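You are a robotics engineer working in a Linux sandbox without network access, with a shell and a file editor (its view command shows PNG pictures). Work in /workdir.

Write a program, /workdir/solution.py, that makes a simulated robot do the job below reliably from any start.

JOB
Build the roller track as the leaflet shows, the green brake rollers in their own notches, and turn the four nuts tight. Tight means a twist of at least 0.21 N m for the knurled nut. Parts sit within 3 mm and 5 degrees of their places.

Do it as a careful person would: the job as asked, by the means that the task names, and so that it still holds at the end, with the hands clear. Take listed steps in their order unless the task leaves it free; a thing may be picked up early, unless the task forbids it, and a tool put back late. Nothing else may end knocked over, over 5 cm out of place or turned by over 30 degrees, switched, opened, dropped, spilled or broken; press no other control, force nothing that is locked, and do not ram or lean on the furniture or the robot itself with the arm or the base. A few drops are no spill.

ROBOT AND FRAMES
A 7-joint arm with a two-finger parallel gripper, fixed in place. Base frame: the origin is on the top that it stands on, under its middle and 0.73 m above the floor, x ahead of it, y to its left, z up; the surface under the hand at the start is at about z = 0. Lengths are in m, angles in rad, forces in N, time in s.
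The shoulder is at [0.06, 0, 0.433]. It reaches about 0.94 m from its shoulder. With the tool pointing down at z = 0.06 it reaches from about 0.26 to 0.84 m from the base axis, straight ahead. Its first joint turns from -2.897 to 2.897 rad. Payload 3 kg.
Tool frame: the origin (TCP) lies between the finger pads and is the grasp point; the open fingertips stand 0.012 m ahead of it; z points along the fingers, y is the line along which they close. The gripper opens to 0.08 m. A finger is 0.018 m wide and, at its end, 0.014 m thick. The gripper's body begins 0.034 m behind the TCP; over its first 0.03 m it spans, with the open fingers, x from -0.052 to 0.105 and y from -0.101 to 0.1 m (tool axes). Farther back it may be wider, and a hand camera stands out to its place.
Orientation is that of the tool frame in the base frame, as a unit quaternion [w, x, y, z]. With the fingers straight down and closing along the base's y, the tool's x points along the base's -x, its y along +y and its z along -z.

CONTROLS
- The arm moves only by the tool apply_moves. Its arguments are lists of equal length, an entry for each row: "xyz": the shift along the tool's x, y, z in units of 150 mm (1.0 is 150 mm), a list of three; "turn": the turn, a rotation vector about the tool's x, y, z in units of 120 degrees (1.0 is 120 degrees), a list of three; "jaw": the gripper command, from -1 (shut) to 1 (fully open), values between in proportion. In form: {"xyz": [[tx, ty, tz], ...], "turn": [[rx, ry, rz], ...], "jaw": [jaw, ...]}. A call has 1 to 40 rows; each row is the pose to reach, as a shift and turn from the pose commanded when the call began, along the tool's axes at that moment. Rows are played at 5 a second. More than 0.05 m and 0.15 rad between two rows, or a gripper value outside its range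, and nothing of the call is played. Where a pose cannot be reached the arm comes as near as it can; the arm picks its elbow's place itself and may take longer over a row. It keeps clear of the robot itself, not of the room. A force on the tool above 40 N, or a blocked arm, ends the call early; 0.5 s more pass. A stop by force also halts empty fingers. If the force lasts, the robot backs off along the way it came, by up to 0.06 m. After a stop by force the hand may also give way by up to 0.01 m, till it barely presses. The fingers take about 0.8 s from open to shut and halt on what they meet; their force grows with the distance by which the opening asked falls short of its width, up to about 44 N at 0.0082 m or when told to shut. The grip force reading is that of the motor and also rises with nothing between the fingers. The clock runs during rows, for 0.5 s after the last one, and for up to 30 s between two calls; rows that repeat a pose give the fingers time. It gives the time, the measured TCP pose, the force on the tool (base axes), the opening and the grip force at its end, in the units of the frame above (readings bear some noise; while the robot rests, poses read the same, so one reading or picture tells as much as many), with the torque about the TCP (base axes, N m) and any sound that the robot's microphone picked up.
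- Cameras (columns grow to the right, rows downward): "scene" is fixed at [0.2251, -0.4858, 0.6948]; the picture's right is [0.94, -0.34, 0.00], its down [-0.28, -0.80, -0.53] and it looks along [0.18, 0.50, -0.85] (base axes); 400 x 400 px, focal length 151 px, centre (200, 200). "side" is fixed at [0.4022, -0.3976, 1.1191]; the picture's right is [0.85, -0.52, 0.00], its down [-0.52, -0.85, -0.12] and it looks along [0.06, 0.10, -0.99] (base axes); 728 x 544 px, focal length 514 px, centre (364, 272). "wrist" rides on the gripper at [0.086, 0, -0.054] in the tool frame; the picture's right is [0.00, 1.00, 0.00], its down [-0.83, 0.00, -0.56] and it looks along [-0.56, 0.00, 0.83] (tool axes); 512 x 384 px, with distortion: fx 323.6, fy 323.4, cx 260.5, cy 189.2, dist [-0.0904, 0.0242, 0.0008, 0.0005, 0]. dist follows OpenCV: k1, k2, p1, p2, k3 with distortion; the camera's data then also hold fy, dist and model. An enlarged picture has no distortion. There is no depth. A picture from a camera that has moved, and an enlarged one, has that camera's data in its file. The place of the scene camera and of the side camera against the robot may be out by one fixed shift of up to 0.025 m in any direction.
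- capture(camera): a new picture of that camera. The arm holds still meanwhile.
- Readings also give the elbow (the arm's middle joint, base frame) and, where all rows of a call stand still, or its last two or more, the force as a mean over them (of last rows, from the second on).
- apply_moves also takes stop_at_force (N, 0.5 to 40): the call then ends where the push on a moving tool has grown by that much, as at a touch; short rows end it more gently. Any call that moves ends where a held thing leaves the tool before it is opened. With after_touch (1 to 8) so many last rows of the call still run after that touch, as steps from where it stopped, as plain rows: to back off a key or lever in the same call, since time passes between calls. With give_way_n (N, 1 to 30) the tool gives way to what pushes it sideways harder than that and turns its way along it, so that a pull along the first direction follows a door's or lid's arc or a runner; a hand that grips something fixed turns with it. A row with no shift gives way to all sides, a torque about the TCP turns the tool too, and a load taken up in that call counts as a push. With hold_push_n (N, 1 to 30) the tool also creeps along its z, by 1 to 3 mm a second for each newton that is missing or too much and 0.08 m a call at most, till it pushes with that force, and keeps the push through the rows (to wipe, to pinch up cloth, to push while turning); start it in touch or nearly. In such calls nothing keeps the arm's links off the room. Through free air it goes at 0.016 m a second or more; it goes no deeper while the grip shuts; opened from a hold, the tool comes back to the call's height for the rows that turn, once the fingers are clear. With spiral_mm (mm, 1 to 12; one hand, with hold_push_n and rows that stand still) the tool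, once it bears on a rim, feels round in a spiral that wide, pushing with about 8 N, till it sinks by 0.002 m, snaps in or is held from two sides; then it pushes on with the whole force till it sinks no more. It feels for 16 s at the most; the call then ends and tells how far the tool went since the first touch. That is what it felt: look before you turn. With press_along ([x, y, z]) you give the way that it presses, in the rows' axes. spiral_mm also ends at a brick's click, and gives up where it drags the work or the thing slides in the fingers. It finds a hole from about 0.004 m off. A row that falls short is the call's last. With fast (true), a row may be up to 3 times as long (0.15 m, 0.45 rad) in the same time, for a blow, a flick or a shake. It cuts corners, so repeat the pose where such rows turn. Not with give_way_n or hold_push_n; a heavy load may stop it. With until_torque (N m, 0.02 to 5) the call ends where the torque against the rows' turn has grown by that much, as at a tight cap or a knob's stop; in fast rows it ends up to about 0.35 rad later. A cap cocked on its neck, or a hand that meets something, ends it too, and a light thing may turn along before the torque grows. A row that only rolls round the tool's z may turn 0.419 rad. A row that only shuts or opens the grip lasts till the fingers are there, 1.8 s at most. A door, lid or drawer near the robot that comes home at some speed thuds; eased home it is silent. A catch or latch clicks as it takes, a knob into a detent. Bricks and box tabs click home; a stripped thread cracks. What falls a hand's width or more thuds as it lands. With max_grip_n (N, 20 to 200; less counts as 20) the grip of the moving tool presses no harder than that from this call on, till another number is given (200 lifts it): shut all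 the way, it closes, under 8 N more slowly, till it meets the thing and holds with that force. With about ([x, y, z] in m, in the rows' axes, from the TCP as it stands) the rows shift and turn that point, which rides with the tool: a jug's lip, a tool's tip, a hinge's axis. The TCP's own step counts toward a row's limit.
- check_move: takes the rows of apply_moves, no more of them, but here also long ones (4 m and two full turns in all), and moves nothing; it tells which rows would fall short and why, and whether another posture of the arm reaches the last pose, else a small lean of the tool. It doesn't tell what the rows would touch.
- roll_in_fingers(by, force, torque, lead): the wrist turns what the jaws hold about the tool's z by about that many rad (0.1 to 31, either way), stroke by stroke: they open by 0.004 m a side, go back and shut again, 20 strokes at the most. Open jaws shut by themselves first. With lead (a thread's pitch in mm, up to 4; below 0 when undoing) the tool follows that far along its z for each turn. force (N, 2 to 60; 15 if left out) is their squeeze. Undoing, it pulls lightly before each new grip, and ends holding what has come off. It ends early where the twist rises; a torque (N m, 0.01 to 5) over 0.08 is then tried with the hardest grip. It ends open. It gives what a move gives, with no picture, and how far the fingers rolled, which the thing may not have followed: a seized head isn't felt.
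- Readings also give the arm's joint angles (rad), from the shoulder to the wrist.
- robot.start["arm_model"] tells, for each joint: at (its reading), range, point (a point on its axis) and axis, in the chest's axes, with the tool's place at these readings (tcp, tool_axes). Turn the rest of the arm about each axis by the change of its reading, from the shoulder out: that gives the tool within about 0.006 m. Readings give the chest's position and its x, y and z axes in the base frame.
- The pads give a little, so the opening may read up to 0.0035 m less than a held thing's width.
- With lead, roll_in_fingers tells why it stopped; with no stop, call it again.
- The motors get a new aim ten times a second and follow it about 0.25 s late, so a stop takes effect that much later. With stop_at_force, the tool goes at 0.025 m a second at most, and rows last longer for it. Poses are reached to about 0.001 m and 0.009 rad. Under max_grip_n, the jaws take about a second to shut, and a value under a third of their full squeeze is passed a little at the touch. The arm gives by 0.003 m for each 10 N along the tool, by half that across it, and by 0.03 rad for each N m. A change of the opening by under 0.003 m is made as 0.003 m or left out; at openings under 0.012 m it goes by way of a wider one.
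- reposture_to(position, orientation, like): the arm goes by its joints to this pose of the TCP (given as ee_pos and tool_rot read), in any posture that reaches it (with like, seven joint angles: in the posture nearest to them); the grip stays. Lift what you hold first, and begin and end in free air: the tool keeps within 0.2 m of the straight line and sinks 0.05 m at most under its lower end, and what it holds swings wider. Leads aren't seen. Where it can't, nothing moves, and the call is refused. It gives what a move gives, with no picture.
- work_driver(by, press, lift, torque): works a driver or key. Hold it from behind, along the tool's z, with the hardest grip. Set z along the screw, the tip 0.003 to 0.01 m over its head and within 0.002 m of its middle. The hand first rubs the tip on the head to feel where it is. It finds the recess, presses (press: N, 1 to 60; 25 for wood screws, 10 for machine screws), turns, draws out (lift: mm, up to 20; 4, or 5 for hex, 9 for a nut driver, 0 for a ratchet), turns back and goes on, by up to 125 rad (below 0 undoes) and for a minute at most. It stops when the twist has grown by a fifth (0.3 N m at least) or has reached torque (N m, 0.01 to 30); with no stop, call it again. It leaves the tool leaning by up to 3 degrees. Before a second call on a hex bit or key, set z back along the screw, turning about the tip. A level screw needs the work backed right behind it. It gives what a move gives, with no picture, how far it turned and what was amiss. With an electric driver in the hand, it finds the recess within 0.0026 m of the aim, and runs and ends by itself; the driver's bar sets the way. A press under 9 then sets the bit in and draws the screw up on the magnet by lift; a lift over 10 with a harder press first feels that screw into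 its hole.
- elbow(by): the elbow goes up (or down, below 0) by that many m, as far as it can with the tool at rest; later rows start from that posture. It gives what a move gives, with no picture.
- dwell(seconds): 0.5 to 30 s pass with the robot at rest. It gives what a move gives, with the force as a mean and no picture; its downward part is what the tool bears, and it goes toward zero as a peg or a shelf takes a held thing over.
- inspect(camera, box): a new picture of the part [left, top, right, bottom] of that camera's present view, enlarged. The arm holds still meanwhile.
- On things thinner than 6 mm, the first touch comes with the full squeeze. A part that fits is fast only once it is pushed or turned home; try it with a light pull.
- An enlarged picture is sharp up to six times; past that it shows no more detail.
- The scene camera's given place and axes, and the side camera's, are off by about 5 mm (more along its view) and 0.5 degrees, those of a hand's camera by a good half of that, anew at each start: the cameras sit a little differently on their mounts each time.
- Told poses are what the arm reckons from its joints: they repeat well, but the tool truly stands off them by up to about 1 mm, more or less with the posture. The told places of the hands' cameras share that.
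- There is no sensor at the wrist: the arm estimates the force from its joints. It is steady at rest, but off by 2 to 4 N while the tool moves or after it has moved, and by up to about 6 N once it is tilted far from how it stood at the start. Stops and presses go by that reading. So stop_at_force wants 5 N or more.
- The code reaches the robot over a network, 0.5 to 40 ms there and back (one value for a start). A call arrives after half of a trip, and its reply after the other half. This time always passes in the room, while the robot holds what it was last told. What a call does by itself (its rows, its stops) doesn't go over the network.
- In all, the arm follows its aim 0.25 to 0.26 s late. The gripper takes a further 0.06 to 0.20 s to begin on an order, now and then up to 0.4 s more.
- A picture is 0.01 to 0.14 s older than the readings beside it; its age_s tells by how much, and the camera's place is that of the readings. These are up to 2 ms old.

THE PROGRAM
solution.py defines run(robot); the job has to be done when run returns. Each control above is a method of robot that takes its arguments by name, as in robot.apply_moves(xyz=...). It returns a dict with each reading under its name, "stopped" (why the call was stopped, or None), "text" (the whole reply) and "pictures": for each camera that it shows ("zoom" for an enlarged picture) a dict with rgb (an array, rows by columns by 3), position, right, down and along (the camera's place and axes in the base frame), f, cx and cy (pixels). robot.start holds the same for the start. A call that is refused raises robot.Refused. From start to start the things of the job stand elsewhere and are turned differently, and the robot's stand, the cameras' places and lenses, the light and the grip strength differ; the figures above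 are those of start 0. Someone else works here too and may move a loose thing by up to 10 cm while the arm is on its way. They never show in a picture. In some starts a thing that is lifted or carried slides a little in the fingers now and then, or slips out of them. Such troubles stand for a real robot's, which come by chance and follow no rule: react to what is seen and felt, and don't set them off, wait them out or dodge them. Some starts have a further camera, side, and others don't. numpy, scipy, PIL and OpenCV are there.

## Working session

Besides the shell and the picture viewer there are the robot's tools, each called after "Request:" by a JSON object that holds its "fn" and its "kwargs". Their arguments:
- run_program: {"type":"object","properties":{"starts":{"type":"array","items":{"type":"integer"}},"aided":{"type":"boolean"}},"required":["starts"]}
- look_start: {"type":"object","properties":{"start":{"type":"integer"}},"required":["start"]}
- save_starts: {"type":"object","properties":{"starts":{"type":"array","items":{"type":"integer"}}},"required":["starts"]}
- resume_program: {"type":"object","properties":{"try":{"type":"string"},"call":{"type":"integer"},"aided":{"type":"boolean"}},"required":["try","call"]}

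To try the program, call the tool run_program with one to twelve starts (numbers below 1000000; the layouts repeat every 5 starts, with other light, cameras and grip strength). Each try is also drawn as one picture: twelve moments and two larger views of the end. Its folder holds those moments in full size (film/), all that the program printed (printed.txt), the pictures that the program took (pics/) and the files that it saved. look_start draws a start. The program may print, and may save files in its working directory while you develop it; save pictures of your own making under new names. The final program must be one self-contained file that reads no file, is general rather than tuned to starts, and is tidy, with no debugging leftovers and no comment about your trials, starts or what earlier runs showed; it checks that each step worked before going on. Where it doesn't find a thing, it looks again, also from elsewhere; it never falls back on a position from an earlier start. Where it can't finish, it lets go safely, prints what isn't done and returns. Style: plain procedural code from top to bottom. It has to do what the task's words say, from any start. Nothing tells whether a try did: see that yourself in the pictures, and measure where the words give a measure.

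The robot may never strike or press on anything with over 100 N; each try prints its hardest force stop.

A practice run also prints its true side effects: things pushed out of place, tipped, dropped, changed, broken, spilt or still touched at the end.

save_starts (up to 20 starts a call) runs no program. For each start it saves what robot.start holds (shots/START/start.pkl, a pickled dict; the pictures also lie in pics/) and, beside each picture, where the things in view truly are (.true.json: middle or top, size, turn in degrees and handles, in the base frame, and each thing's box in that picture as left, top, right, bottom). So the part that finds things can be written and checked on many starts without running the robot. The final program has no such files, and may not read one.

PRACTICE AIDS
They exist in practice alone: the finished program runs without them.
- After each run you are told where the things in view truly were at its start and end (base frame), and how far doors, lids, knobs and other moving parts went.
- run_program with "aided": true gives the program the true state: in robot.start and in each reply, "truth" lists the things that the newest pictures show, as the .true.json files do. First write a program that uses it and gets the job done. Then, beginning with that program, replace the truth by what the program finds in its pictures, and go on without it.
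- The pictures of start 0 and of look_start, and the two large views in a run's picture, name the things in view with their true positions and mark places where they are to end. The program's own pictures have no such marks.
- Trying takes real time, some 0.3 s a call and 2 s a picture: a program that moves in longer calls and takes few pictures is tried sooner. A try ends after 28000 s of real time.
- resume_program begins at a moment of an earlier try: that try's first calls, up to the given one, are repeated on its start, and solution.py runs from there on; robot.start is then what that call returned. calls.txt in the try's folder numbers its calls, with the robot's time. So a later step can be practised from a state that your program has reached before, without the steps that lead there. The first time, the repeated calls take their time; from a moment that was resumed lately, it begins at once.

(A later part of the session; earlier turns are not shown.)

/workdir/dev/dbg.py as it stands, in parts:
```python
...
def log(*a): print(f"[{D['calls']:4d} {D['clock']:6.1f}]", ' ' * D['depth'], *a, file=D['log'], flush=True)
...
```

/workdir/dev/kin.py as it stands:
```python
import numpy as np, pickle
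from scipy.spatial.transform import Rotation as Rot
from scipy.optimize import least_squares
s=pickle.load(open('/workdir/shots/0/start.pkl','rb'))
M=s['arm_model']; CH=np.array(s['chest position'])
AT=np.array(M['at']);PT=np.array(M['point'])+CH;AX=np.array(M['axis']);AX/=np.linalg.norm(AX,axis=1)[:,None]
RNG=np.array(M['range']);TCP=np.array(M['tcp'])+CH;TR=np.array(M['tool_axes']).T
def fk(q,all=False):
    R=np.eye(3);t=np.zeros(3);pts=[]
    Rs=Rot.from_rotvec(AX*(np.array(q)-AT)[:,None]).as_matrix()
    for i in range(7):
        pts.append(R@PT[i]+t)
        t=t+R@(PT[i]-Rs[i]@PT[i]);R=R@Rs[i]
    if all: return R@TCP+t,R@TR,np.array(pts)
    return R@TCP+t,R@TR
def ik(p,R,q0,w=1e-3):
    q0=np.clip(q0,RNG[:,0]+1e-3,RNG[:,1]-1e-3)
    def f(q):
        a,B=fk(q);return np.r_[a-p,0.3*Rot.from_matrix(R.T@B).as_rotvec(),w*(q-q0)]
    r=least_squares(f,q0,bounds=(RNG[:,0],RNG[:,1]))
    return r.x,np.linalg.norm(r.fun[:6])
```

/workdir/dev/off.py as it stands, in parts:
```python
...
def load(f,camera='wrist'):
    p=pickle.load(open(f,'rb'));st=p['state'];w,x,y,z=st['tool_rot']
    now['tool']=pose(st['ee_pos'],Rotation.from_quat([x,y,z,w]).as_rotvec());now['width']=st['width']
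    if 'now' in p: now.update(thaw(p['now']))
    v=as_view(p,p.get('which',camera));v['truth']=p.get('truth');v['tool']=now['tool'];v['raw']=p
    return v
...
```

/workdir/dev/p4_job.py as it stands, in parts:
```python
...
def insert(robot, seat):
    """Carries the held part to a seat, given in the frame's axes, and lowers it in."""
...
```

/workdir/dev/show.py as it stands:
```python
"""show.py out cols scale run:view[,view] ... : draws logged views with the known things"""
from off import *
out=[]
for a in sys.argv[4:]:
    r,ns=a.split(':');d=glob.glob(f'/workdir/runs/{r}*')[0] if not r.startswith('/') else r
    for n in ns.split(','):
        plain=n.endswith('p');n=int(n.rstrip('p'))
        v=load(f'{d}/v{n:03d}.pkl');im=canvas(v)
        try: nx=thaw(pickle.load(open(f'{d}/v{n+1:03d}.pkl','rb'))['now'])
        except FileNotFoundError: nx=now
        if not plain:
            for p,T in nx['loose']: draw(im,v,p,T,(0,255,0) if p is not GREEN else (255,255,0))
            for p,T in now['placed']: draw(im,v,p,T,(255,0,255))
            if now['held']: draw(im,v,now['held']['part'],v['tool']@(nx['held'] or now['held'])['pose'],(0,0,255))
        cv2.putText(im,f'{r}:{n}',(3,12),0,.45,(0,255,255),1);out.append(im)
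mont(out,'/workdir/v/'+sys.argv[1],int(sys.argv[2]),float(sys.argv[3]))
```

```bash
cd /workdir; ./lg 030_start23 276 286 230; echo; n=$(grep -n "tighten" runs/030_start26/log.txt | head -1 | cut -d: -f1); sed -n "$n,+75p" runs/030_start26/log.txt | grep -v "apply 1 " | sed -e 's/, /,/g' -e 's/  */ /g' -e 's/{.by.*} //' -e 's/q \[.*\]//' | cut -c1-130 | awk 'NR<6 || NR%3==0'
```

```text
[ 276 373.2] truth held knurled nut minus belief [-0.5,-0.5,-0.5] yaw -68.0 tilt 1
[ 276 373.2] view 64 wrist
[ 276 373.2] fit ((view64),nut,[290.5,-286.5,98.5,89.8,-0.0,-0.1]) -> ([291.1,-286.5,98.3,89.8,-1.0,-0.1],1)
[ 276 373.2] <- see_held True
[ 276 373.2] fit ((view64),frame,[475.3,-205.5,0.0,-0.0,0.0,0.0]) -> ([475.3,-205.5,0.0,-0.0,0.0,0.0],0.9578)
[ 277 374.0] . apply 1 [287.6,-286.8,94.8,89.8,0.9,0.1] w 0.0257 F [-0.3,1.4,-3.1]
[ 278 374.8] . apply 1 [289.3,-285.0,96.2,90.3,0.9,0.1] w 0.0257 F [0.7,2.1,-2.5]
[ 279 375.5] . apply 1 [288.6,-286.1,94.8,90.3,0.9,0.2] w 0.0257 F [0.6,1.3,-2.7]
[ 280 377.3] . apply 14 s9 [288.7,-286.2,90.6,90.3,0.9,0.1] w 0.0257 F [0.1,1.3,-3.1] q [-1.0,0.4,-0.1,2.7,-0.6,-0.0,-2.0] stopped in row 6: TOUCH
[ 280 377.3] feel_in (,nut,0.08528)
[ 281 395.2] . apply 2 {'hold_push_n': 12,'spiral_mm': 7} [289.0,-285.0,84.4,89.7,1.5,-0.2] w 0.0257 F [11.1,5.3,4.4]
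[ 281 395.2] <- feel_in None
[ 281 395.2] <- insert True
[ 281 395.2] tighten (,[-186.0,-81.0,71.0,0.0,0.0,0.0])
[ 282 397.0] . apply 1 [288.9,-285.0,84.4,89.5,1.5,-0.2] w 0.0355 F [0.9,-1.0,-3.1]
[ 283 398.9] . apply 7 [285.2,-287.7,76.2,141.4,0.0,0.0] w 0.0355 F [0.5,2.0,-2.8] q [-1.1,0.5,0.0,2.6,-1.1,0.0,-2.5] 
[ 284 399.9] . apply 2 [285.0,-287.4,106.4,141.1,-0.1,0.0] w 0.0355 F [1.7,-1.0,-1.2]
[ 285 401.0] . apply 1 [284.9,-287.4,106.4,141.1,-0.1,0.0] w 0.0799 F [1.9,-0.6,-0.9]
[ 285 401.0] <- tighten False
[ 285 401.0] locate (,nut,[289.3,-286.5,71.0,-0.0,0.0,0.0])
[ 286 403.3] . apply 9 [329.3,-258.9,197.1,90.4,0.2,0.2] w 0.0799 F [1.8,1.5,-1.3] q [-1.4,0.0,0.6,2.8,-0.1,0.3,-2.3] 

[ 267 353.5] tighten (,[-186.0,-81.0,71.0,0.0,0.0,0.0])
[ 269 356.8] . apply 7 [288.6,-285.9,79.3,141.7,0.1,0.2] w 0.0364 F [-2.0,0.7,0.9]  
[ 270 360.5] . apply 14 [288.7,-285.9,79.0,141.6,0.0,0.5] w 0.0356 F [0.2,0.1,1.1]  
[ 272 364.9] . apply 14 [288.9,-285.7,79.1,141.6,0.0,-0.3] w 0.0364 F [-0.7,1.1,0.1]  
[ 274 369.6] . apply 14 [288.7,-285.7,78.9,141.5,-0.1,-0.2] w 0.036 F [-0.3,-0.4,0.5]  
[ 276 374.7] . apply 14 [289.9,-285.3,79.1,141.7,0.2,0.3] w 0.0356 F [-0.2,0.4,0.6]  
[ 282 388.6] . apply 14 [288.9,-285.6,78.9,141.7,-0.2,-0.4] w 0.0364 F [-0.7,-0.2,0.5]  
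[ 288 402.4] . apply 14 [289.0,-286.1,79.2,141.5,-0.0,-0.1] w 0.0364 F [-0.9,-0.3,1.7]  
[ 294 415.9] . apply 14 [289.0,-285.7,79.8,141.6,0.1,0.3] w 0.0364 F [-0.9,0.0,1.5]  
[ 300 429.2] . apply 14 [289.2,-285.7,78.9,141.6,-0.4,-0.2] w 0.0364 F [-1.7,-0.7,2.0]  
[ 306 442.7] . apply 14 [289.3,-285.9,78.5,141.6,0.1,-0.0] w 0.0356 F [-0.2,0.2,0.3]  
[ 310 462.3] . roll_ 0 [289.1,-285.6,78.9,38.2,-0.0,0.1] w 0.0428 F [-0.7,0.3,0.9] q 1.798
[ 313 486.9] . apply 10 [289.1,-286.2,79.0,141.4,0.2,-0.1] w 0.0356 F [0.3,0.3,1.4]  
[ 316 524.5] . roll_ 0 [288.8,-286.1,80.0,39.9,0.3,-0.0] w 0.0421 F [-0.7,-0.2,0.5] q 1.798
[ 319 540.8] . apply 2 [289.0,-285.7,78.5,141.5,0.1,-0.0] w 0.0364 F [-1.4,0.3,1.6] q 
[ 322 573.2] . roll_ 0 [288.6,-285.3,79.1,131.2,0.3,0.0] w 0.0418 F [-0.9,0.4,0.4] q the twist at the wrist rose to the torque ask
[ 327 579.8] . apply 3 [289.2,-285.6,109.1,118.6,-0.2,-0.0] w 0.0364 F [0.3,0.1,1.0] q 
[ 329 581.1] view 61 wrist
[ 329 581.1] <- install True
[ 330 582.9] . apply 6 [194.3,-320.2,134.6,89.7,-0.0,-0.2] w 0.0799 F [0.5,2.1,0.7]  
[ 331 582.9] stock (view62,(nut)) nut [-2,-149,9,114]; nut [21,-285,9,111]; nut [155,-348,9,78]
```

```bash
cd /workdir; python3 - <<'E'
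import re,glob
for d in sorted(glob.glob('runs/030_start*')):
    cur=None
    for l in open(d+'/log.txt'):
        t=l[6:].split(']')[0] if l[0]=='[' else 0
        if re.search(r'\] +tighten',l): cur='';tot=0;first=None;name=l.split('[')[-1][:14];t0=float(t);n0=l[1:5]
        elif cur is not None and '. roll_' in l:
            r=float(l.split()[-1]); tot+=r
            f='rose' in l
            if f and first is None: first=tot
            cur+='T' if f else ('x' if 'nothing' in l else '.' if r>.85 else '?')
        elif cur is not None and 'stopped in' in l: cur+='F'
        elif '<- tighten' in l: print(d[-2:],n0,name,cur,first and round(first,1),round(float(t)-t0),l.split()[-1]);cur=None
E
./lg 030_start27 305 365 260 | grep -E "stopped|roll_" | sed -e 's/{.by.*} //' | cut -c1-220 | head -12; cd dev; grep -A3 "sits_right (, nut, \[186" ../runs/030_start25/log.txt | head -8;  grep -B2 "<- sits_right False" ../runs/030_start25/log.txt
```

```text
22  283 -186.0, -81.0, .........T.T 16.2 256 True
22  370 -186.0, 81.0,  .....T.....T 10.0 270 True
22  459 186.0, -81.0,  .........T.............T 8.3 460 True
23  281 -186.0, -81.0,  None 6 False
25  285 -186.0, -81.0, ...T..T 5.8 192 True
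25  362 -186.0, 81.0,  ..............T.....T 25.9 390 True
25  465 186.0, -81.0,  .........T...T 8.5 290 True
26  267 -186.0, -81.0, .....T.T 9.2 228 True
26  345 -186.0, 81.0,  ....T...T 7.2 244 True
26  424 186.0, -81.0,  ........T.........T 7.6 364 True
27  278 -186.0, -81.0, .....T................. 9.2 469 False
28  269 -186.0, -81.0, ..TT 4.7 150 True
28  338 -186.0, 81.0,  .....TT 9.3 201 True
28  413 186.0, -81.0,  .........TT 8.3 261 True
[ 319 465.1] . roll_ 0 [289.5,-287.0,79.3,38.6,-0.4,0.1] w 0.0427 F [0.0,0.9,0.3] q 1.798
[ 321 476.4] . roll_ 0 [288.8,-286.7,78.7,38.5,0.3,-0.0] w 0.0427 F [0.5,1.4,1.3] q 1.798
[ 323 487.2] . roll_ 0 [287.9,-287.5,79.3,39.0,0.0,0.0] w 0.0423 F [-0.7,2.1,0.7] q 1.798
[ 325 498.0] . roll_ 0 [288.6,-287.1,78.9,38.2,-0.4,-0.0] w 0.043 F [-0.1,2.1,-1.3] q 1.798
[ 327 516.7] . roll_ 0 [287.6,-286.3,79.4,35.1,-0.0,-0.3] w 0.0409 F [-0.5,1.5,-1.4] q 1.798
[ 329 532.1] . roll_ 0 [289.2,-287.1,79.2,128.9,0.0,0.1] w 0.0423 F [-1.2,2.2,0.6] q the twist at the wrist rose to the torque asked for 0.192
[ 331 549.3] . roll_ 0 [289.1,-286.8,79.6,36.5,0.1,0.1] w 0.0414 F [-0.7,1.2,-0.7] q 1.798
[ 333 568.5] . roll_ 0 [290.0,-286.7,79.5,37.1,-0.2,0.2] w 0.0423 F [-0.9,0.8,-0.5] q 1.798
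[ 335 587.9] . roll_ 0 [288.0,-287.4,78.9,36.6,-0.1,0.2] w 0.0421 F [-1.8,2.0,1.2] q 1.798
[ 337 605.2] . roll_ 0 [288.5,-287.1,79.7,60.8,-0.3,0.2] w 0.0275 F [-1.1,1.5,-1.0] q the force on the tool passed its limit at 40 N (the readings are from after the stop); the comm
[ 339 623.9] . roll_ 0 [288.5,-286.9,79.2,35.6,-0.3,0.0] w 0.0421 F [-0.5,0.3,0.0] q 1.798
[ 341 643.2] . roll_ 0 [289.5,-286.2,78.9,34.6,0.2,0.1] w 0.0423 F [0.0,0.1,0.1] q 1.798
[ 576 1290.3]   sits_right (, nut, [186.0, -81.0, 71.0, 0.0, 0.0, 0.0])
[ 577 1290.3]    view 71 wrist
[ 577 1290.3]    fit ((view71), nut, [659.9, -287.3, 71.0, -0.2, 0.0, 0.0]) -> ([660.4, -287.0, 71.2, -0.2, 0.0, 0.0], 0.2604)
[ 578 1292.3]    . apply 7  [700.6, -260.7, 196.8, 89.7, 0.0, 0.2] w 0.08 F [-0.3, 0.8, 1.0] q [-0.7, 0.8, 0.3, 1.6, -0.3, 0.8, -1.8]  
[ 579 1292.3]    view 72 wrist
[ 579 1292.3]    fit ((view72), nut, [659.9, -287.3, 71.0, -0.2, 0.0, 0.0]) -> ([659.8, -287.2, 74.9, -0.2, 0.0, 0.0], 0.568)
[ 579 1292.3]   <- sits_right False
```

```bash
cd /workdir; grep -h -A4 "sits_right (, nut" runs/030_start*/log.txt | grep -E "fit " | sed -e 's/.*nut, \[\([0-9]*\)[^,]*, \([-0-9]*\).*-> (\[\([^,]*, [^,]*, [^,]*\),.*\], /\1 \2 : \3 /' | tr '\n' ';'; cd dev; python3 show.py a.png 3 0.9 030_start25:63p,71p,72p 030_start21:50p,51p,52p
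```

```text
288 -286 : 289.1, -286.2, 71.5 0.8646);289 -124 : 289.4, -124.2, 71.4 0.8889);660 -286 : 661.3, -286.5, 71.6 0.3061);287 -286 : 288.3, -285.9, 71.0 0.7556);288 -124 : 288.6, -124.1, 70.9 0.8562);659 -287 : 660.4, -287.0, 71.2 0.2604);289 -285 : 289.3, -285.7, 71.3 0.7424);289 -123 : 289.0, -123.8, 71.7 0.8373);661 -285 : 661.3, -285.6, 71.2 0.4265);288 -286 : 289.2, -286.0, 71.5 0.8161);289 -124 : 289.4, -124.1, 71.7 0.7201);660 -287 : 661.3, -286.7, 71.7 0.483);
```

View /workdir/v/a.png

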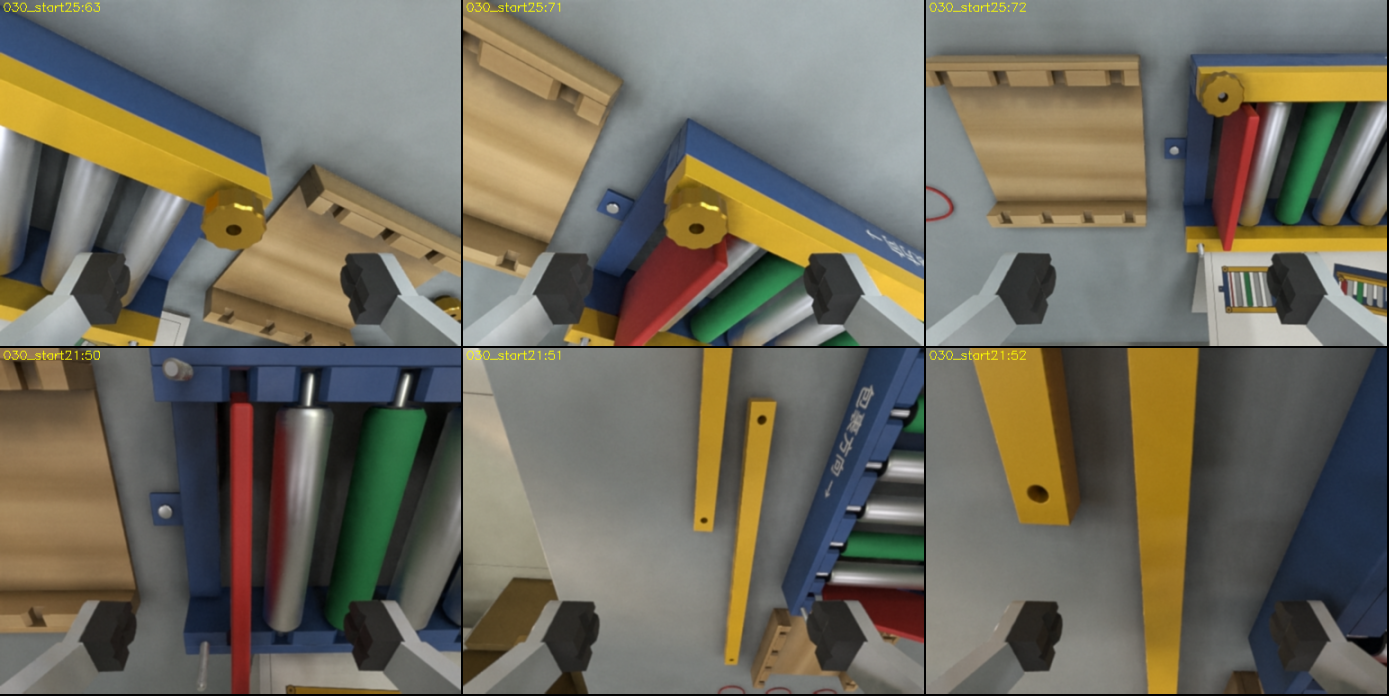

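```bash
cd /workdir; ./lg 030_start21 208 250 170 | grep -v -E "view [0-9]|detect|stock|locate" | sed -e 's/q \[.*\]//' 
```

```text
[ 208 266.5] . apply 8 s9 [-44.0,-250.2,63.8,89.7,-0.0,-1.0] w 0.0194 F [-2.5,1.0,0.1]  
[ 209 267.4] . apply 1 [-44.8,-250.1,63.9,89.8,-0.0,-1.0] w 0.0077 F [-2.0,0.2,0.7]
[ 210 268.3] . apply 2 [-44.2,-250.4,96.0,89.8,-0.0,-1.0] w 0.0077 F [-0.5,-0.2,-2.5]
[ 210 268.3] <- pick True
[ 210 268.3] insert (,[163.7,0.0,49.0,90.0,0.0,0.0])
[ 211 274.6] . apply 26 [637.9,-207.4,152.5,89.6,-0.1,0.1] w 0.0077 F [0.2,1.0,-1.3]  
[ 212 274.6] truth held end stop minus belief [0.1,-0.3,0.4] yaw 0.0 tilt 0
[ 212 274.6] fit ((view48),end stop,[637.9,-206.7,126.6,89.6,-0.1,0.1]) -> ([638.0,-207.8,125.6,89.5,1.2,0.1],0.9889)
[ 212 274.6] <- see_held True
[ 212 274.6] fit ((view48),frame,[474.6,-205.2,0.0,-0.2,0.0,0.0]) -> ([474.5,-205.0,0.0,-0.2,0.0,0.0],0.8181)
[ 213 275.9] . apply 3 [638.0,-205.6,110.5,90.2,-1.2,-0.1] w 0.0077 F [-1.4,0.5,-0.2]
[ 214 283.5] . apply 39 s9 [637.9,-207.1,79.6,90.0,-1.5,-0.1] w 0.0077 F [-1.3,-0.2,0.2]  stopped in row 36: TOUCH
[ 214 283.5] feel_in (,end stop,0.07588)
[ 215 300.4] . apply 2 {'hold_push_n': 12,'spiral_mm': 7} [639.8,-205.1,79.0,92.3,-1.0,-0.2] w 0.0077 F [4.6,2.0,5.9]
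[ 215 300.4] <- feel_in None
[ 216 302.6] . apply 8 s20 [634.5,-206.8,105.5,90.2,-1.5,0.7] w 0.0077 F [-1.5,0.4,-0.6]  
[ 217 303.9] . apply 4 [638.1,-205.4,153.9,89.7,-0.9,0.2] w 0.0077 F [-0.5,0.7,-0.7]
[ 218 303.9] truth held end stop minus belief [0.9,7.4,4.0] yaw 0.0 tilt 17
[ 218 303.9] fit ((view49),end stop,[638.1,-205.4,127.0,89.6,0.4,0.2]) -> ([638.0,-201.6,125.9,89.8,-9.0,0.2],0.7774)
[ 218 303.9] <- see_held True
[ 218 303.9] fit ((view49),frame,[474.6,-205.2,0.0,-0.2,0.0,0.0]) -> ([474.6,-205.0,0.0,-0.2,0.0,0.0],0.9086)
[ 219 305.2] . apply 3 [638.5,-205.0,111.5,89.7,8.2,-0.4] w 0.0077 F [0.7,-0.6,-1.5]
[ 220 305.9] . apply 1 [638.5,-204.8,111.1,89.9,7.9,0.3] w 0.0077 F [0.0,-0.4,-1.6]
[ 221 312.2] . apply 38 s9 [638.2,-205.3,86.9,89.9,7.4,0.1] w 0.0077 F [-0.6,-0.9,1.7]  stopped in row 29: TOUCH
[ 221 312.2] feel_in (,end stop,0.07728)
[ 222 315.3] . apply 2 {'hold_push_n': 12,'spiral_mm': 7} [639.5,-208.7,78.1,90.2,7.3,0.8] w 0.0077 F [-0.9,0.0,1.2] q stopped in row 2: it sank and bears again,or is hel
[ 222 315.3] <- feel_in None
[ 222 315.3] <- insert True
[ 223 316.2] . apply 1 [639.4,-208.7,78.0,90.2,7.2,0.7] w 0.0167 F [-0.9,0.4,0.5]
[ 224 317.3] . apply 3 [639.1,-204.6,107.4,90.2,7.3,0.8] w 0.0167 F [-1.0,-0.9,0.4]
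[ 225 318.6] . apply 1 [639.3,-204.7,107.5,90.2,7.3,0.8] w 0.0796 F [-0.9,-0.9,0.3]
[ 225 318.6] sits_right (,end stop,[163.7,0.0,49.0,90.0,0.0,0.0])
[ 226 318.6] fit ((view50),end stop,[638.3,-205.7,49.0,89.8,0.0,0.0]) -> ([638.7,-207.4,49.3,90.1,-2.3,-0.0],0.8155)
[ 226 318.6] <- sits_right True
[ 226 318.6] <- install True
[ 226 318.6] install (,rail,[0.0,81.0,54.0,0.0,0.0,0.0])
[ 227 322.0] . apply 14 [489.7,-421.4,195.3,4.5,-0.2,-0.0] w 0.0796 F [-0.3,1.2,0.6]  
[ 228 322.0] pick (,rail,[644.6,-356.6,9.0,4.6,-0.0,0.0],view51)
[ 229 322.0] <- choose_grip ([-50.0,0.0,11.5,180.0,0.0,180.0],0.032)
[ 230 324.5] . apply 8 [594.7,-360.5,54.6,4.6,0.1,0.2] w 0.0796 F [-1.1,0.0,0.4]  
[ 231 324.5] fit ((view52),rail,[644.6,-356.6,9.0,4.6,0.0,0.0]) -> ([644.7,-357.7,9.0,4.6,0.0,0.0],1)
[ 232 326.0] . apply 1 [594.4,-360.4,54.5,4.5,0.1,0.1] w 0.0319 F [-1.2,0.0,0.2]
[ 233 326.7] . apply 1 [594.9,-361.4,50.9,4.5,0.1,0.1] w 0.0319 F [-1.4,0.5,0.1]
[ 234 328.8] . apply 8 s9 [595.3,-361.4,20.3,4.6,0.1,0.1] w 0.0319 F [-0.9,0.6,1.1]  
[ 235 329.7] . apply 1 [595.3,-361.4,20.3,5.0,0.1,0.1] w 0.0196 F [-0.8,0.5,1.3]
[ 236 330.8] . apply 2 [594.7,-361.9,52.2,5.0,0.2,0.2] w 0.0196 F [-0.4,-0.6,-2.3]
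[ 236 330.8] <- pick True
[ 236 330.8] insert (,[0.0,81.0,54.0,0.0,0.0,0.0])
[ 237 333.7] . apply 12 [425.5,-123.1,111.2,-0.5,0.2,-0.1] w 0.0196 F [-1.6,-0.1,-1.4]  
[ 238 333.7] truth held guide rail minus belief [0.0,-0.5,3.2] yaw -1.0 tilt 3
[ 238 333.7] fit ((view53),rail,[475.0,-123.5,99.8,-0.5,0.1,-0.1]) -> ([475.0,-124.1,102.6,-0.8,-3.3,-0.1],0.9746)
[ 238 333.7] <- see_held True
[ 238 333.7] fit ((view53),frame,[474.6,-205.2,0.0,-0.2,0.0,0.0]) -> ([474.6,-205.3,0.0,-0.2,0.0,0.0],1)
[ 239 334.6] . apply 1 [427.0,-123.6,100.7,0.1,3.1,-0.2] w 0.0196 F [-1.7,0.4,-0.5]
[ 240 335.3] . apply 1 [425.5,-124.0,99.2,0.1,3.6,0.3] w 0.0196 F [-1.8,-0.3,-0.5]
[ 241 336.0] . apply 1 [425.3,-123.8,99.6,0.1,3.4,-0.2] w 0.0196 F [-1.9,-0.6,-1.3]
[ 242 341.5] . apply 39 s9 [425.6,-124.5,77.7,0.1,3.4,-0.3] w 0.0196 F [-0.8,-0.6,1.1]  stopped in row 25: TOUCH
[ 242 341.5] feel_in (,rail,0.06544)
[ 243 358.2] . apply 2 {'hold_push_n': 12,'spiral_mm': 7} [425.2,-116.6,64.7,3.2,8.5,-0.3] w 0.0196 F [-0.1,0.6,-2.3] q stopped in row 2: it sank and bears again,or is he
[ 243 358.2] <- feel_in None
[ 243 358.2] <- insert True
[ 244 359.2] . apply 1 [425.1,-116.6,64.5,3.2,8.5,-0.3] w 0.0286 F [-1.4,0.3,-0.9]
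[ 245 360.1] . apply 2 [429.0,-115.9,93.6,3.2,8.5,-0.3] w 0.0286 F [-0.1,-1.0,-0.7]
[ 246 361.2] . apply 1 [428.9,-115.7,94.4,3.2,8.5,-0.3] w 0.0796 F [-0.5,-1.4,-1.1]
[ 246 361.2] sits_right (,rail,[0.0,81.0,54.0,0.0,0.0,0.0])
[ 247 361.2] fit ((view54),rail,[474.8,-124.2,54.0,-0.2,0.0,0.0]) -> ([474.8,-123.2,53.9,0.0,0.0,0.0],0.08725)
[ 248 363.2] . apply 7 [365.8,-87.9,239.8,-0.3,0.1,-0.1] w 0.0796 F [-0.7,-1.2,0.0]  
[ 249 363.2] fit ((view55),rail,[474.8,-124.2,54.0,-0.2,0.0,0.0]) -> ([474.8,-114.8,53.2,3.1,-0.4,-0.0],0.9759)
[ 249 363.2] <- sits_right False
[ 250 364.4] . apply 3 [365.0,-88.1,239.8,-0.0,-0.1,0.1] w 0.0796 F [-1.4,-0.4,0.1]
```

```bash
cd /workdir; ./lg 030_start24 186 200 190 | grep -v -E "view [0-9]|detect|stock"; echo; ./lg 030_start28 523 537 190 | grep -v -E "view [0-9]|detect"; echo;  ./lg 030_start25 616 630 190 | grep -v -E "view [0-9]|detect"
```

```text
[ 186 231.8] fit ((view42),green roller,[567.2,-205.7,36.0,90.0,0.0,0.0]) -> ([567.5,-204.3,36.9,90.0,-1.0,0.0],0.7426)
[ 186 231.8] <- sits_right True
[ 186 231.8] <- install True
[ 186 231.8] install (,steel roller,[133.7,0.0,36.0,90.0,0.0,0.0])
[ 186 231.8] locate (,steel roller,[75.8,-210.2,27.2,90.1,-0.1,0.0])
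[ 187 235.6] . apply 16 [126.3,-298.1,152.1,90.3,-0.1,-0.4] w 0.0796 F [-0.5,0.1,0.6] q [-0.6,0.2,-0.5,2.9,0.8,0.1,-3.5] 
[ 188 235.6] <- locate ([75.2,-209.1,26.2,89.9,-0.3,0.0],view43)
[ 188 235.6] pick (,steel roller,[75.2,-209.1,26.2,89.9,-0.3,0.0],view43)
[ 189 235.6] <- choose_grip ([0.0,0.0,4.0,180.0,0.0,180.0],0.038)
[ 190 239.4] . apply 8 [75.8,-210.2,65.8,90.0,-0.2,0.3] w 0.0796 F [-1.0,0.3,-1.2] q [-1.9,0.7,0.5,3.0,0.5,-0.6,-3.6] 
[ 191 239.4] fit ((view44),steel roller,[75.2,-209.1,26.0,89.9,0.0,0.0]) -> ([73.9,-209.4,26.0,89.1,0.0,0.0],0.5679)
[ 192 240.8] . apply 1 [75.4,-210.8,65.7,89.9,-0.6,0.0] w 0.0383 F [-1.2,0.8,-0.5]
[ 193 241.6] . apply 1 [75.5,-210.8,65.6,89.9,-0.6,0.0] w 0.0383 F [-1.1,0.6,-0.5]
[ 194 242.5] . apply 1 [73.9,-211.3,59.4,88.9,-0.2,0.3] w 0.0383 F [-2.0,0.0,0.9]
[ 195 243.2] . apply 1 [73.8,-211.3,59.4,88.9,-0.2,0.3] w 0.0383 F [-2.0,0.0,0.8]
[ 196 244.7] . apply 1 [74.2,-210.5,60.3,88.9,-0.6,0.0] w 0.0383 F [-1.3,0.4,0.5]
[ 197 246.2] . apply 1 [74.3,-210.5,60.3,88.9,-0.6,0.0] w 0.0383 F [-1.3,0.3,0.4]
[ 198 247.7] . apply 8 s9 [74.2,-210.6,47.2,88.9,-0.6,0.0] w 0.0383 F [-0.9,0.2,-1.1] q [-1.6,0.7,0.1,3.0,0.1,-0.6,-3.1] 
[ 199 248.8] . apply 1 [74.4,-210.8,71.2,88.9,-0.6,0.0] w 0.0383 F [0.1,0.8,-0.1]
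[ 199 248.8] <- pick False
[ 200 249.9] . apply 1 [74.4,-210.8,71.1,88.9,-0.6,0.0] w 0.0796 F [0.1,0.8,-0.1]
[ 200 249.9] locate (,steel roller,[75.2,-209.1,26.2,89.9,-0.3,0.0])

[ 523 1031.8] stock (view76,(nut)) nut [9,-142,9,80]
[ 524 1033.6] . apply 6 [660.2,-332.6,287.0,89.9,16.9,0.2] w 0.08 F [1.3,0.0,0.4] q [1.8,-1.0,-1.9,1.7,-1.3,1.3,-1.4] 
[ 525 1033.6] stock (view77,(nut)) nut [9,-142,9,80]
[ 526 1041.1] . apply 30 [-125.7,-234.6,131.8,90.0,0.0,-0.2] w 0.08 F [2.2,-1.0,0.1] q [-0.1,-0.3,-2.4,2.8,-1.4,0.2,-2.8] 
[ 527 1041.1] stock (view78,(nut)) nut [9,-142,9,50]
[ 527 1041.1] <- locate ([8.9,-142.3,8.7,50.4,0.0,0.0],view78)
[ 527 1041.1] pick (,nut,[8.9,-142.3,8.7,50.4,0.0,0.0],view78)
[ 528 1041.1] <- choose_grip ([-3.2,-3.2,8.2,45.0,-40.1,180.0],0.04)
[ 529 1048.0] . apply 29 [12.4,-169.8,44.3,-84.4,40.0,-0.1] w 0.08 F [1.5,-1.4,-0.4] q [0.5,-0.8,-2.5,2.7,-1.1,0.9,0.6] 
[ 530 1048.0] fit ((view79),nut,[8.9,-142.3,8.7,50.4,0.0,0.0]) -> ([8.9,-142.3,8.7,50.4,0.0,0.0],0)
[ 530 1048.0] <- pick False
[ 530 1048.0] locate (,nut,[8.9,-142.3,8.7,50.4,0.0,0.0])
[ 531 1054.4] . apply 29 [-127.0,-235.1,134.2,89.8,-0.0,-0.3] w 0.08 F [0.4,-1.1,0.5] q [-0.2,-0.4,-2.4,2.8,-1.4,0.3,-2.8] 
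[ 532 1054.4] stock (view80,(nut)) nut [-48,-166,9,73]
[ 533 1058.2] . apply 9 [-37.1,-358.0,286.1,89.8,17.0,0.4] w 0.08 F [-0.4,-1.3,-0.1] q [-1.1,-0.5,-0.9,2.9,-0.8,0.3,-2.9] 
[ 534 1058.2] stock (view81,(nut)) nut [-48,-166,9,90]
[ 535 1061.1] . apply 10 [-158.2,-204.6,133.2,90.1,0.2,-0.1] w 0.08 F [0.2,-1.9,0.2] q [-0.1,-0.3,-2.6,2.9,-1.3,0.1,-3.0] 
[ 536 1061.1] stock (view82,(nut)) nut [-48,-166,9,57]
[ 536 1061.1] <- locate ([-48.3,-166.1,8.7,56.7,0.0,0.0],view82)
[ 536 1061.1] pick (,nut,[-48.3,-166.1,8.7,56.7,0.0,0.0],view82)
[ 536 1061.1] <- choose_grip (None,None)
[ 536 1061.1] <- pick False
[ 536 1061.1] locate (,nut,[-48.3,-166.1,8.7,56.7,0.0,0.0])
[ 537 1062.6] . apply 3 [-158.0,-204.7,134.7,90.1,0.2,-0.2] w 0.08 F [0.1,-2.0,0.4]

[ 616 1387.9] . apply 1 [3.2,-227.3,44.8,89.7,1.9,0.1] w 0.0256 F [1.7,-0.3,0.3]
[ 617 1388.6] . apply 1 [4.8,-226.1,42.1,89.7,1.4,-0.1] w 0.0256 F [0.1,-0.1,-1.3]
[ 618 1389.3] . apply 1 [5.6,-227.1,41.2,89.7,1.4,-0.1] w 0.0256 F [-0.5,-0.4,-1.4]
[ 619 1390.0] . apply 1 [5.6,-227.1,41.3,89.7,1.4,-0.1] w 0.0256 F [-0.6,-0.3,-1.5]
[ 620 1390.7] . apply 1 [5.8,-227.0,39.9,89.7,1.4,-0.1] w 0.0256 F [-0.3,-0.3,0.2]
[ 621 1392.1] . apply 13 s9 [5.7,-227.4,35.9,89.7,1.1,-0.4] w 0.0256 F [0.6,-0.9,-0.5] q [-1.8,0.7,-0.0,3.0,-0.1,-0.6,-3.3] 
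[ 622 1393.0] . apply 1 [5.7,-227.4,35.9,89.7,1.1,-0.4] w 0.0367 F [0.6,-1.0,0.1]
[ 623 1393.9] . apply 2 [5.4,-226.6,65.4,89.7,1.1,-0.4] w 0.0367 F [-0.3,1.7,-0.2]
[ 624 1395.0] . apply 1 [5.4,-226.8,65.2,89.7,1.1,-0.4] w 0.0794 F [-0.3,1.7,-0.2]
[ 624 1395.0] <- set_down [5.9,-225.5,8.7,89.8,0.0,0.0]
[ 624 1395.0] locate (,nut,[6.1,-226.1,8.7,47.3,0.0,0.0])
[ 625 1396.9] . apply 7 [-67.0,-269.5,134.9,90.3,-0.2,-0.0] w 0.0794 F [1.5,-0.2,0.4] q [-2.1,0.2,-0.1,3.0,-0.4,-0.0,-3.3] 
[ 626 1396.9] stock (view80,(nut)) nut [5,-227,9,54]
[ 626 1396.9] <- locate ([5.3,-227.1,8.7,53.7,0.0,0.0],view80)
[ 626 1396.9] pick (,nut,[5.3,-227.1,8.7,53.7,0.0,0.0],view80)
[ 627 1396.9] <- choose_grip ([0.0,0.0,7.0,165.0,0.0,180.0],0.04)
[ 628 1400.0] . apply 11 [5.4,-227.1,50.5,38.5,0.1,0.1] w 0.0794 F [-1.7,0.1,-0.3] q [-1.8,0.7,0.0,3.0,0.0,-0.5,-2.5] 
[ 629 1400.0] fit ((view81),nut,[5.3,-227.1,8.7,53.7,0.0,0.0]) -> ([5.3,-227.1,8.7,53.7,0.0,0.0],0)
[ 629 1400.0] <- pick False
[ 629 1400.0] locate (,nut,[5.3,-227.1,8.7,53.7,0.0,0.0])
[ 630 1402.8] . apply 11 [-68.2,-271.1,135.6,90.0,0.0,0.2] w 0.0794 F [0.1,0.7,-0.6] q [-2.1,0.2,-0.0,3.0,-0.5,-0.0,-3.2] 
```

```bash
cd /workdir/dev; python3 - <<'E'
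import pickle
for r,n in ((28,78),(28,79),(28,80),(25,80),(25,81),(25,82)):
    p=pickle.load(open(f'../runs/030_start{r}/v{n:03d}.pkl','rb'))
    print(r,n,[(t['centre'],t.get('yaw'),t.get('tilt')) for t in p['truth'] if 'nut' in t['name'] and t['centre'][0]<.25])
E
grep -h "passed its limit" ../runs/030_start28/log.txt | cut -c1-200; python3 show.py a.png 3 0.9 030_start28:78,79,80 030_start25:80,81,82
```

```text
28 78 [([0.009, -0.142, 0.009], -52.0, 0)]
28 79 [([-0.048, -0.166, 0.009], -50.0, 0)]
28 80 [([-0.048, -0.166, 0.009], -50.0, 0)]
25 80 [([0.006, -0.227, 0.009], -23.0, 0)]
25 81 [([0.022, -0.16, 0.009], -23.0, 0)]
25 82 [([0.022, -0.16, 0.009], -23.0, 0)]
[ 387  699.7]    . roll_ 0 {'by': np.float64(1.7999999999999998), 'force': 20, 'torque': 0.273, 'lead': 1.0} [288.7, -124.7, 78.6, 68.0, -0.2, 0.0] w 0.0256 F [4.0, 0.9, 1.2] q  the force on the tool 
```

View /workdir/v/a.png

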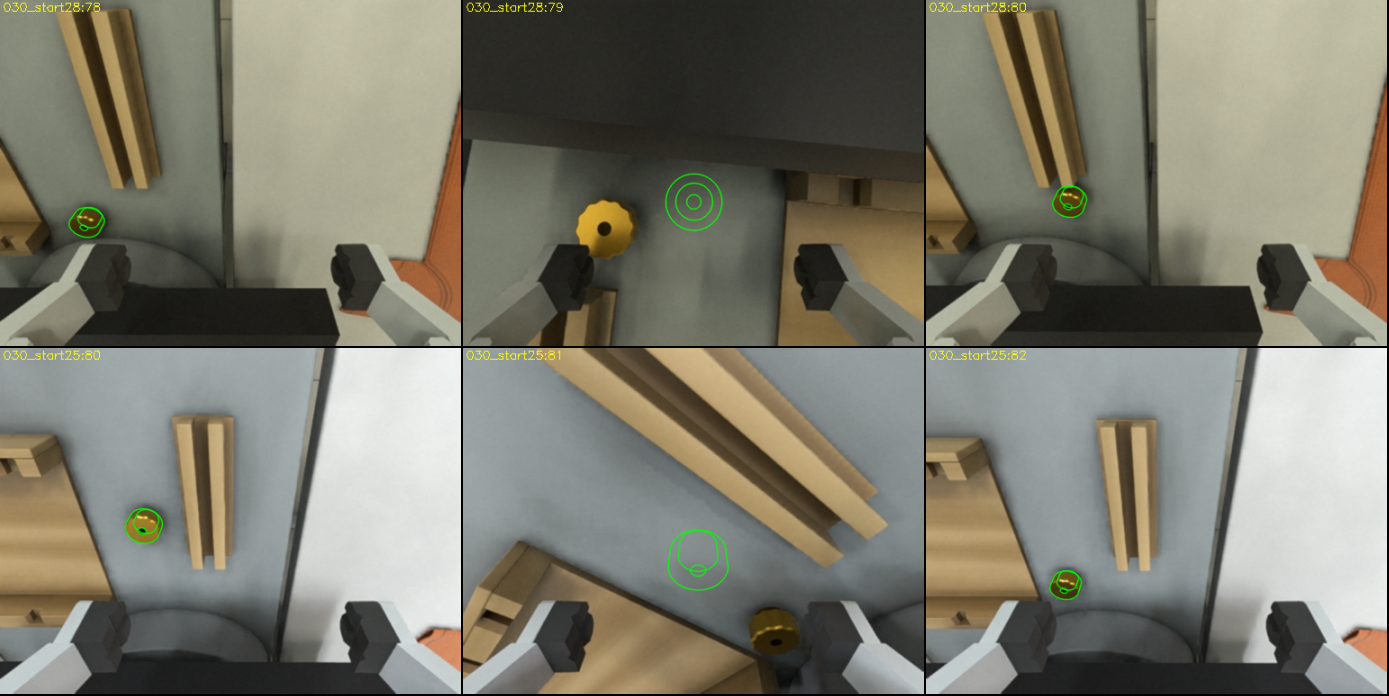

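```bash
cd /workdir; python3 - <<'E'
import re,glob,sys
sys.path.insert(0,'dev')
import kin; print(kin.RNG.round(2).tolist())
for d in sorted(glob.glob('runs/028_start*')+glob.glob('runs/030_start*')):
    out=[];fl=False;mx=0
    for l in open(d+'/log.txt'):
        m=re.search(r'^\[ *(\d+).*?\[([^\]]*)\] w .* q \[([^\]]*)\]',l)
        if m:
            q=[float(v) for v in m.group(3).split(',')]
            f=abs(q[2])>1.0
            if f and not fl: out.append(f"{m.group(1)}({','.join(str(int(float(v))) for v in m.group(2).split(',')[:3])}:{q[0]},{q[1]},{q[2]})")
            if fl and not f: out.append(f"-{m.group(1)}")
            fl=f
    if out: print(d[5:],' '.join(out)[:300])
E
./lg 030_start28 515 524 | grep apply
```

```text
[[-2.86, 2.86], [-1.73, 1.73], [-2.86, 2.86], [0.1, 3.04], [-2.86, 2.86], [-0.58, 3.12], [-3.65, 2.08]]
028_start12 20(107,-365,282:-0.6,-0.5,-1.1) -22
028_start13 20(105,-364,283:-0.6,-0.6,-1.1) -22
028_start18 195(805,-279,307:-2.9,-1.2,2.1) -204
030_start21 21(805,-277,310:-2.9,-1.2,2.1) -32
030_start28 20(104,-363,282:-0.4,-0.7,-1.2) -533 535(-158,-204,133:-0.1,-0.3,-2.6)
[ 515 1025.2] . apply 10 [661.0,-286.4,78.6,122.2,-0.2,-0.0] w 0.0264 F [1.8,2.0,1.5] q [1.9,-1.4,-2.1,1.6,-1.4,1.1,-2.0] 
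[ 516 1026.1] . apply 1 [660.7,-287.4,78.9,121.6,-0.3,0.0] w 0.0365 F [0.5,-1.1,-1.2]
[ 517 1027.4] . apply 3 [660.5,-287.2,109.4,121.7,-0.2,-0.0] w 0.0365 F [1.9,-1.5,0.2]
[ 518 1028.5] . apply 1 [660.5,-287.3,109.4,121.7,-0.2,-0.0] w 0.08 F [2.0,-1.4,0.2]
[ 520 1030.6] . apply 7 [701.2,-259.9,196.7,89.8,-0.2,0.0] w 0.08 F [0.5,-0.8,0.6] q [1.9,-1.2,-2.0,1.5,-1.2,1.2,-1.4] 
[ 522 1031.8] . apply 3 [700.4,-260.0,196.7,89.8,0.4,-0.1] w 0.08 F [0.6,-1.7,2.0]
[ 524 1033.6] . apply 6 [660.2,-332.6,287.0,89.9,16.9,0.2] w 0.08 F [1.3,0.0,0.4] q [1.8,-1.0,-1.9,1.7,-1.3,1.3,-1.4] 
```

```bash
cd /workdir; ./lg 030_start22 1 24 | grep -E "apply|<- (read|find)" | cut -c1-150; cd dev; python3 show.py a.png 3 0.9 030_start22:2p,7p,9,10,11,12
```

```text
[ 2 3.4] . apply 14 [493.2,-213.7,380.2,90.2,25.9,0.1] w 0.0802 F [0.3,-1.5,1.7] q [-0.6,-0.2,0.3,2.5,-0.6,0.8,-1.5] 
[ 4 8.0] . apply 20 [536.4,-189.7,239.7,-42.2,17.0,0.1] w 0.0802 F [1.6,-0.6,1.8] q [-0.6,0.3,0.2,2.1,0.0,1.0,0.3] 
[ 6 10.2] . apply 8 [372.7,-204.3,174.9,0.1,-0.2,0.2] w 0.0802 F [2.1,-1.5,1.3] q [-0.8,0.1,0.2,2.8,-0.1,0.2,-0.5] 
[ 8 13.6] . apply 14 [572.1,-243.0,156.9,89.8,0.1,0.4] w 0.0802 F [-0.3,-0.4,1.7] q [-0.9,0.6,0.4,2.1,-0.5,0.5,-1.7] 
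[ 10 15.8] . apply 8 [361.9,-241.0,157.3,89.8,0.3,-0.0] w 0.0802 F [2.0,-0.7,0.3] q [-1.2,0.2,0.4,2.7,-0.5,0.2,-1.9] 
[ 11 15.8] <- find_frame True
[ 12 19.0] . apply 11 [474.6,-126.6,414.8,89.8,-0.2,-0.2] w 0.0802 F [0.4,-0.4,1.2] q [-1.1,-0.5,0.8,2.4,0.4,1.1,-2.2] 
[ 14 19.0] <- read_drawing None
[ 15 19.0] <- read_drawing None
[ 16 19.0] <- read_drawing (1,4)
[ 16 19.0] <- read_leaflet (1,4)
[ 17 22.4] . apply 13 [805.3,-280.1,307.9,90.1,25.7,0.0] w 0.0802 F [0.9,0.7,1.2] q [-0.6,1.0,0.6,1.1,-1.0,1.2,-1.5] 
[ 19 26.1] . apply 12 [475.1,-267.4,360.2,89.7,25.8,0.0] w 0.0802 F [1.7,-0.8,2.0] q [-1.2,-0.2,0.7,2.5,-0.5,0.6,-1.7] 
[ 21 30.2] . apply 14 [104.8,-364.1,283.5,90.1,14.2,-0.1] w 0.0802 F [1.3,-1.2,-1.5] q [-1.3,-0.3,-0.2,3.0,-0.3,0.3,-2.8] 
[ 23 36.5] . apply 23 [809.4,-245.4,151.4,89.9,0.2,0.1] w 0.0802 F [0.4,-0.1,0.9] q [-0.5,1.2,0.3,0.9,-0.4,1.1,-1.8] 
```

View /workdir/v/a.png

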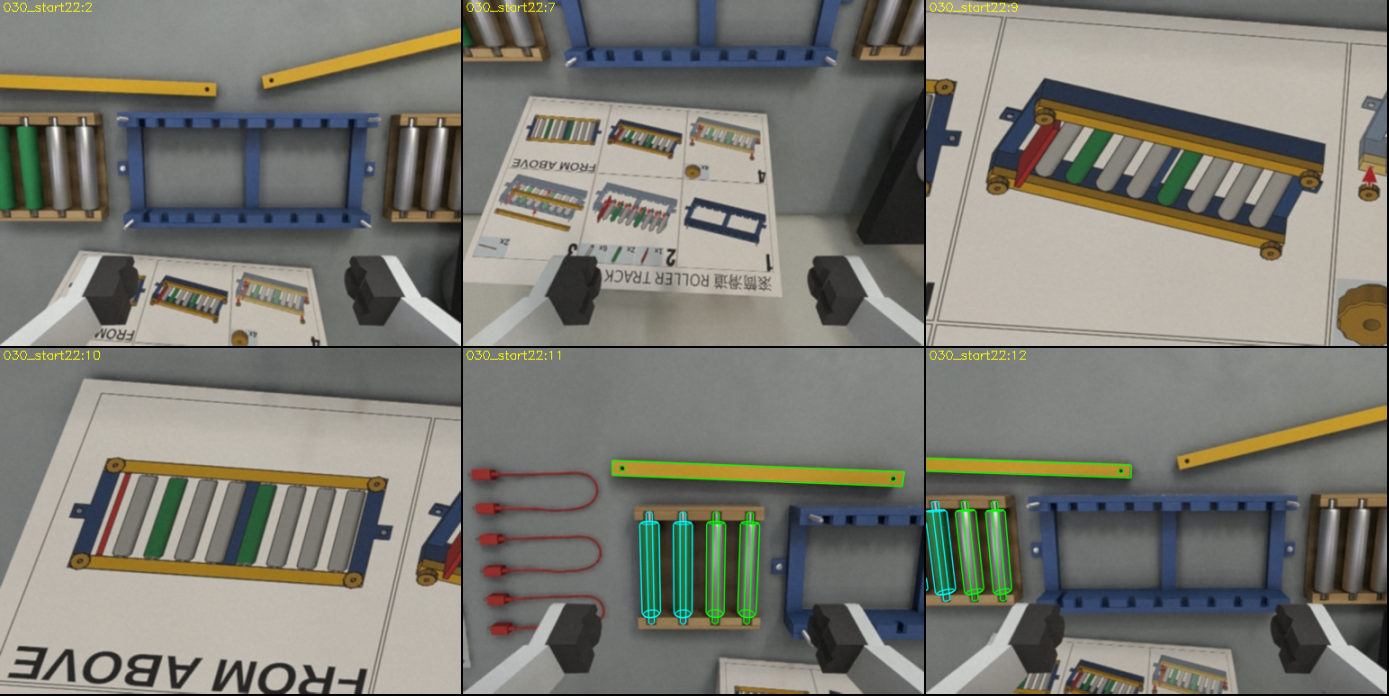

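```bash
cd /workdir; python3 - <<'E'
import re,glob,numpy as np
R={}
for d in sorted(glob.glob('runs/030_start*')+glob.glob('runs/028_start*')):
    L=open(d+'/log.txt').read().split('\n')
    for i,l in enumerate(L):
        m=re.search(r'truth held (\w+).* belief \[(.*)\] yaw (\S+) tilt (\S+)',l)
        if not m or i+2>=len(L): continue
        f=re.search(r'\[([^\[\]]*)\]\) -> \(\[([^\]]*)\], ([0-9.]+)',L[i+2])
        if not f: continue
        e=np.array(eval(m.group(2)));a=np.array(eval(f.group(1)));b=np.array(eval(f.group(2)))
        R.setdefault((m.group(1),d[5:8]),[]).append(np.r_[e,e-(b-a)[:3],(b-a)[4],float(m.group(4)),float(f.group(3))])
np.set_printoptions(precision=1,suppress=True,linewidth=170)
for k,v in sorted(R.items()):
    v=np.array(v)
    if k[0] in('end','guide'): 
        print(k); print(v if k[1]=='030' or k[0]=='end' else v[:0])
    else: print(k,len(v),'rms before',np.sqrt((v[:,:3]**2).mean(0)),'after',np.sqrt((v[:,3:6]**2).mean(0)),'max',np.abs(v[:,:7]).max(0),'agree<.5:',(v[:,8]<.5).sum())
E
```

```text
('end', '028')
[[ -0.1  -1.    1.4  -0.5   0.3  -0.    0.9   0.    1. ]
 [ -0.2  -0.1   1.3  -0.5   1.2   0.9   1.8   0.    1. ]
 [ -0.3  -2.8   2.3  -0.2   0.1   0.7   2.7   1.    1. ]
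 [ -0.3   0.    0.4  -0.7   0.    0.3   0.3   0.    1. ]
 [  0.5  -0.  -11.8   0.8  -0.5  -1.7   1.    0.    1. ]
 [  0.5  -0.6  -0.    0.3  -0.1   0.2   0.5   0.    1. ]
 [ -0.1  -0.4   0.9  -0.6   0.4   0.6   0.4   0.    1. ]
 [  0.   -0.6  -0.2  -0.1  -0.2  -0.6   0.    0.    1. ]]
('end', '030')
[[ 0.1 -0.3  0.4 -0.   0.8  1.4  1.3  0.   1. ]
 [ 0.9  7.4  4.   1.   3.6  5.1 -9.4 17.   0.8]
 [-0.6  0.5 -0.3 -0.7  0.2  0.5  0.7  0.   1. ]
 [ 0.2 -0.3 -0.3 -0.3  0.2 -0.6  0.6  0.   1. ]
 [-0.   1.4 -0.4  0.2  1.6  0.2  1.1  0.   1. ]
 [-0.1 -0.8 -0.1 -0.2 -0.1  0.8  1.2  0.   0.8]
 [ 0.1  1.5 -1.  -0.5  0.6 -0.3  0.8  0.   1. ]
 [ 0.5  0.7  0.7  0.1  1.2  1.4  1.6  0.   1. ]]
('green', '028') 21 rms before [0.5 1.  1.5] after [0.7 1.1 1. ] max [1.  1.9 3.5 1.3 1.8 2.  1.8] agree<.5: 9
('green', '030') 16 rms before [0.4 1.  0.5] after [0.6 1.3 0.7] max [0.9 1.6 1.2 1.2 2.3 1.2 1. ] agree<.5: 15
('guide', '028')
[]
('guide', '030')
[[ 0.  -0.5  3.2  0.   0.1  0.4 -3.4  3.   1. ]
 [-1.1  0.4  0.2 -1.1  0.6 -0.1 -0.1  0.   1. ]
 [ 0.1 -0.2 -2.4  0.1 -0.1  0.3  0.1  1.   0.9]
 [-0.3  0.   0.5 -0.3  0.5  0.1  0.1  0.   1. ]
 [-0.6 -0.3  0.4 -0.6  0.3  0.3  0.1  0.   0.9]
 [ 0.3  0.5 -0.1  0.3  0.3 -0.   0.   0.   1. ]
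 [ 0.6  0.  -0.2  0.6 -0.1 -0.1  0.1  0.   0.9]
 [-0.1 -0.1 -0.1 -0.1 -0.  -0.4 -0.2  0.   1. ]
 [-0.5 -0.3  0.4 -0.5 -0.1  0.5  0.2  1.   0.9]
 [-1.3  0.5  0.4 -1.3  1.3  0.2 -0.1  1.   1. ]
 [-0.1  1.1 -0.6 -0.1  1.8 -0.3 -0.1  1.   1. ]
 [ 0.1 -0.1  0.   0.1  0.3  0.2 -0.2  0.   1. ]
 [-0.3  0.2 -0.3 -0.3  0.6 -0.   0.1  0.   0.9]]
('knurled', '028') 19 rms before [0.3 0.5 0.5] after [0.5 0.6 0.4] max [0.7 1.  1.3 1.1 1.1 0.8 1.3] agree<.5: 0
('knurled', '030') 53 rms before [0.6 0.8 1.4] after [0.7 0.9 0.5] max [1.2 2.1 4.  1.6 2.2 1.3 1.7] agree<.5: 0
('steel', '028') 58 rms before [0.4 1.3 2.1] after [0.6 0.8 1.1] max [1.1 3.6 6.1 1.4 2.1 3.1 5.4] agree<.5: 0
('steel', '030') 47 rms before [0.4 1.1 0.4] after [0.6 0.9 1.3] max [1.  3.6 1.1 1.4 1.7 3.  2.6] agree<.5: 0
```

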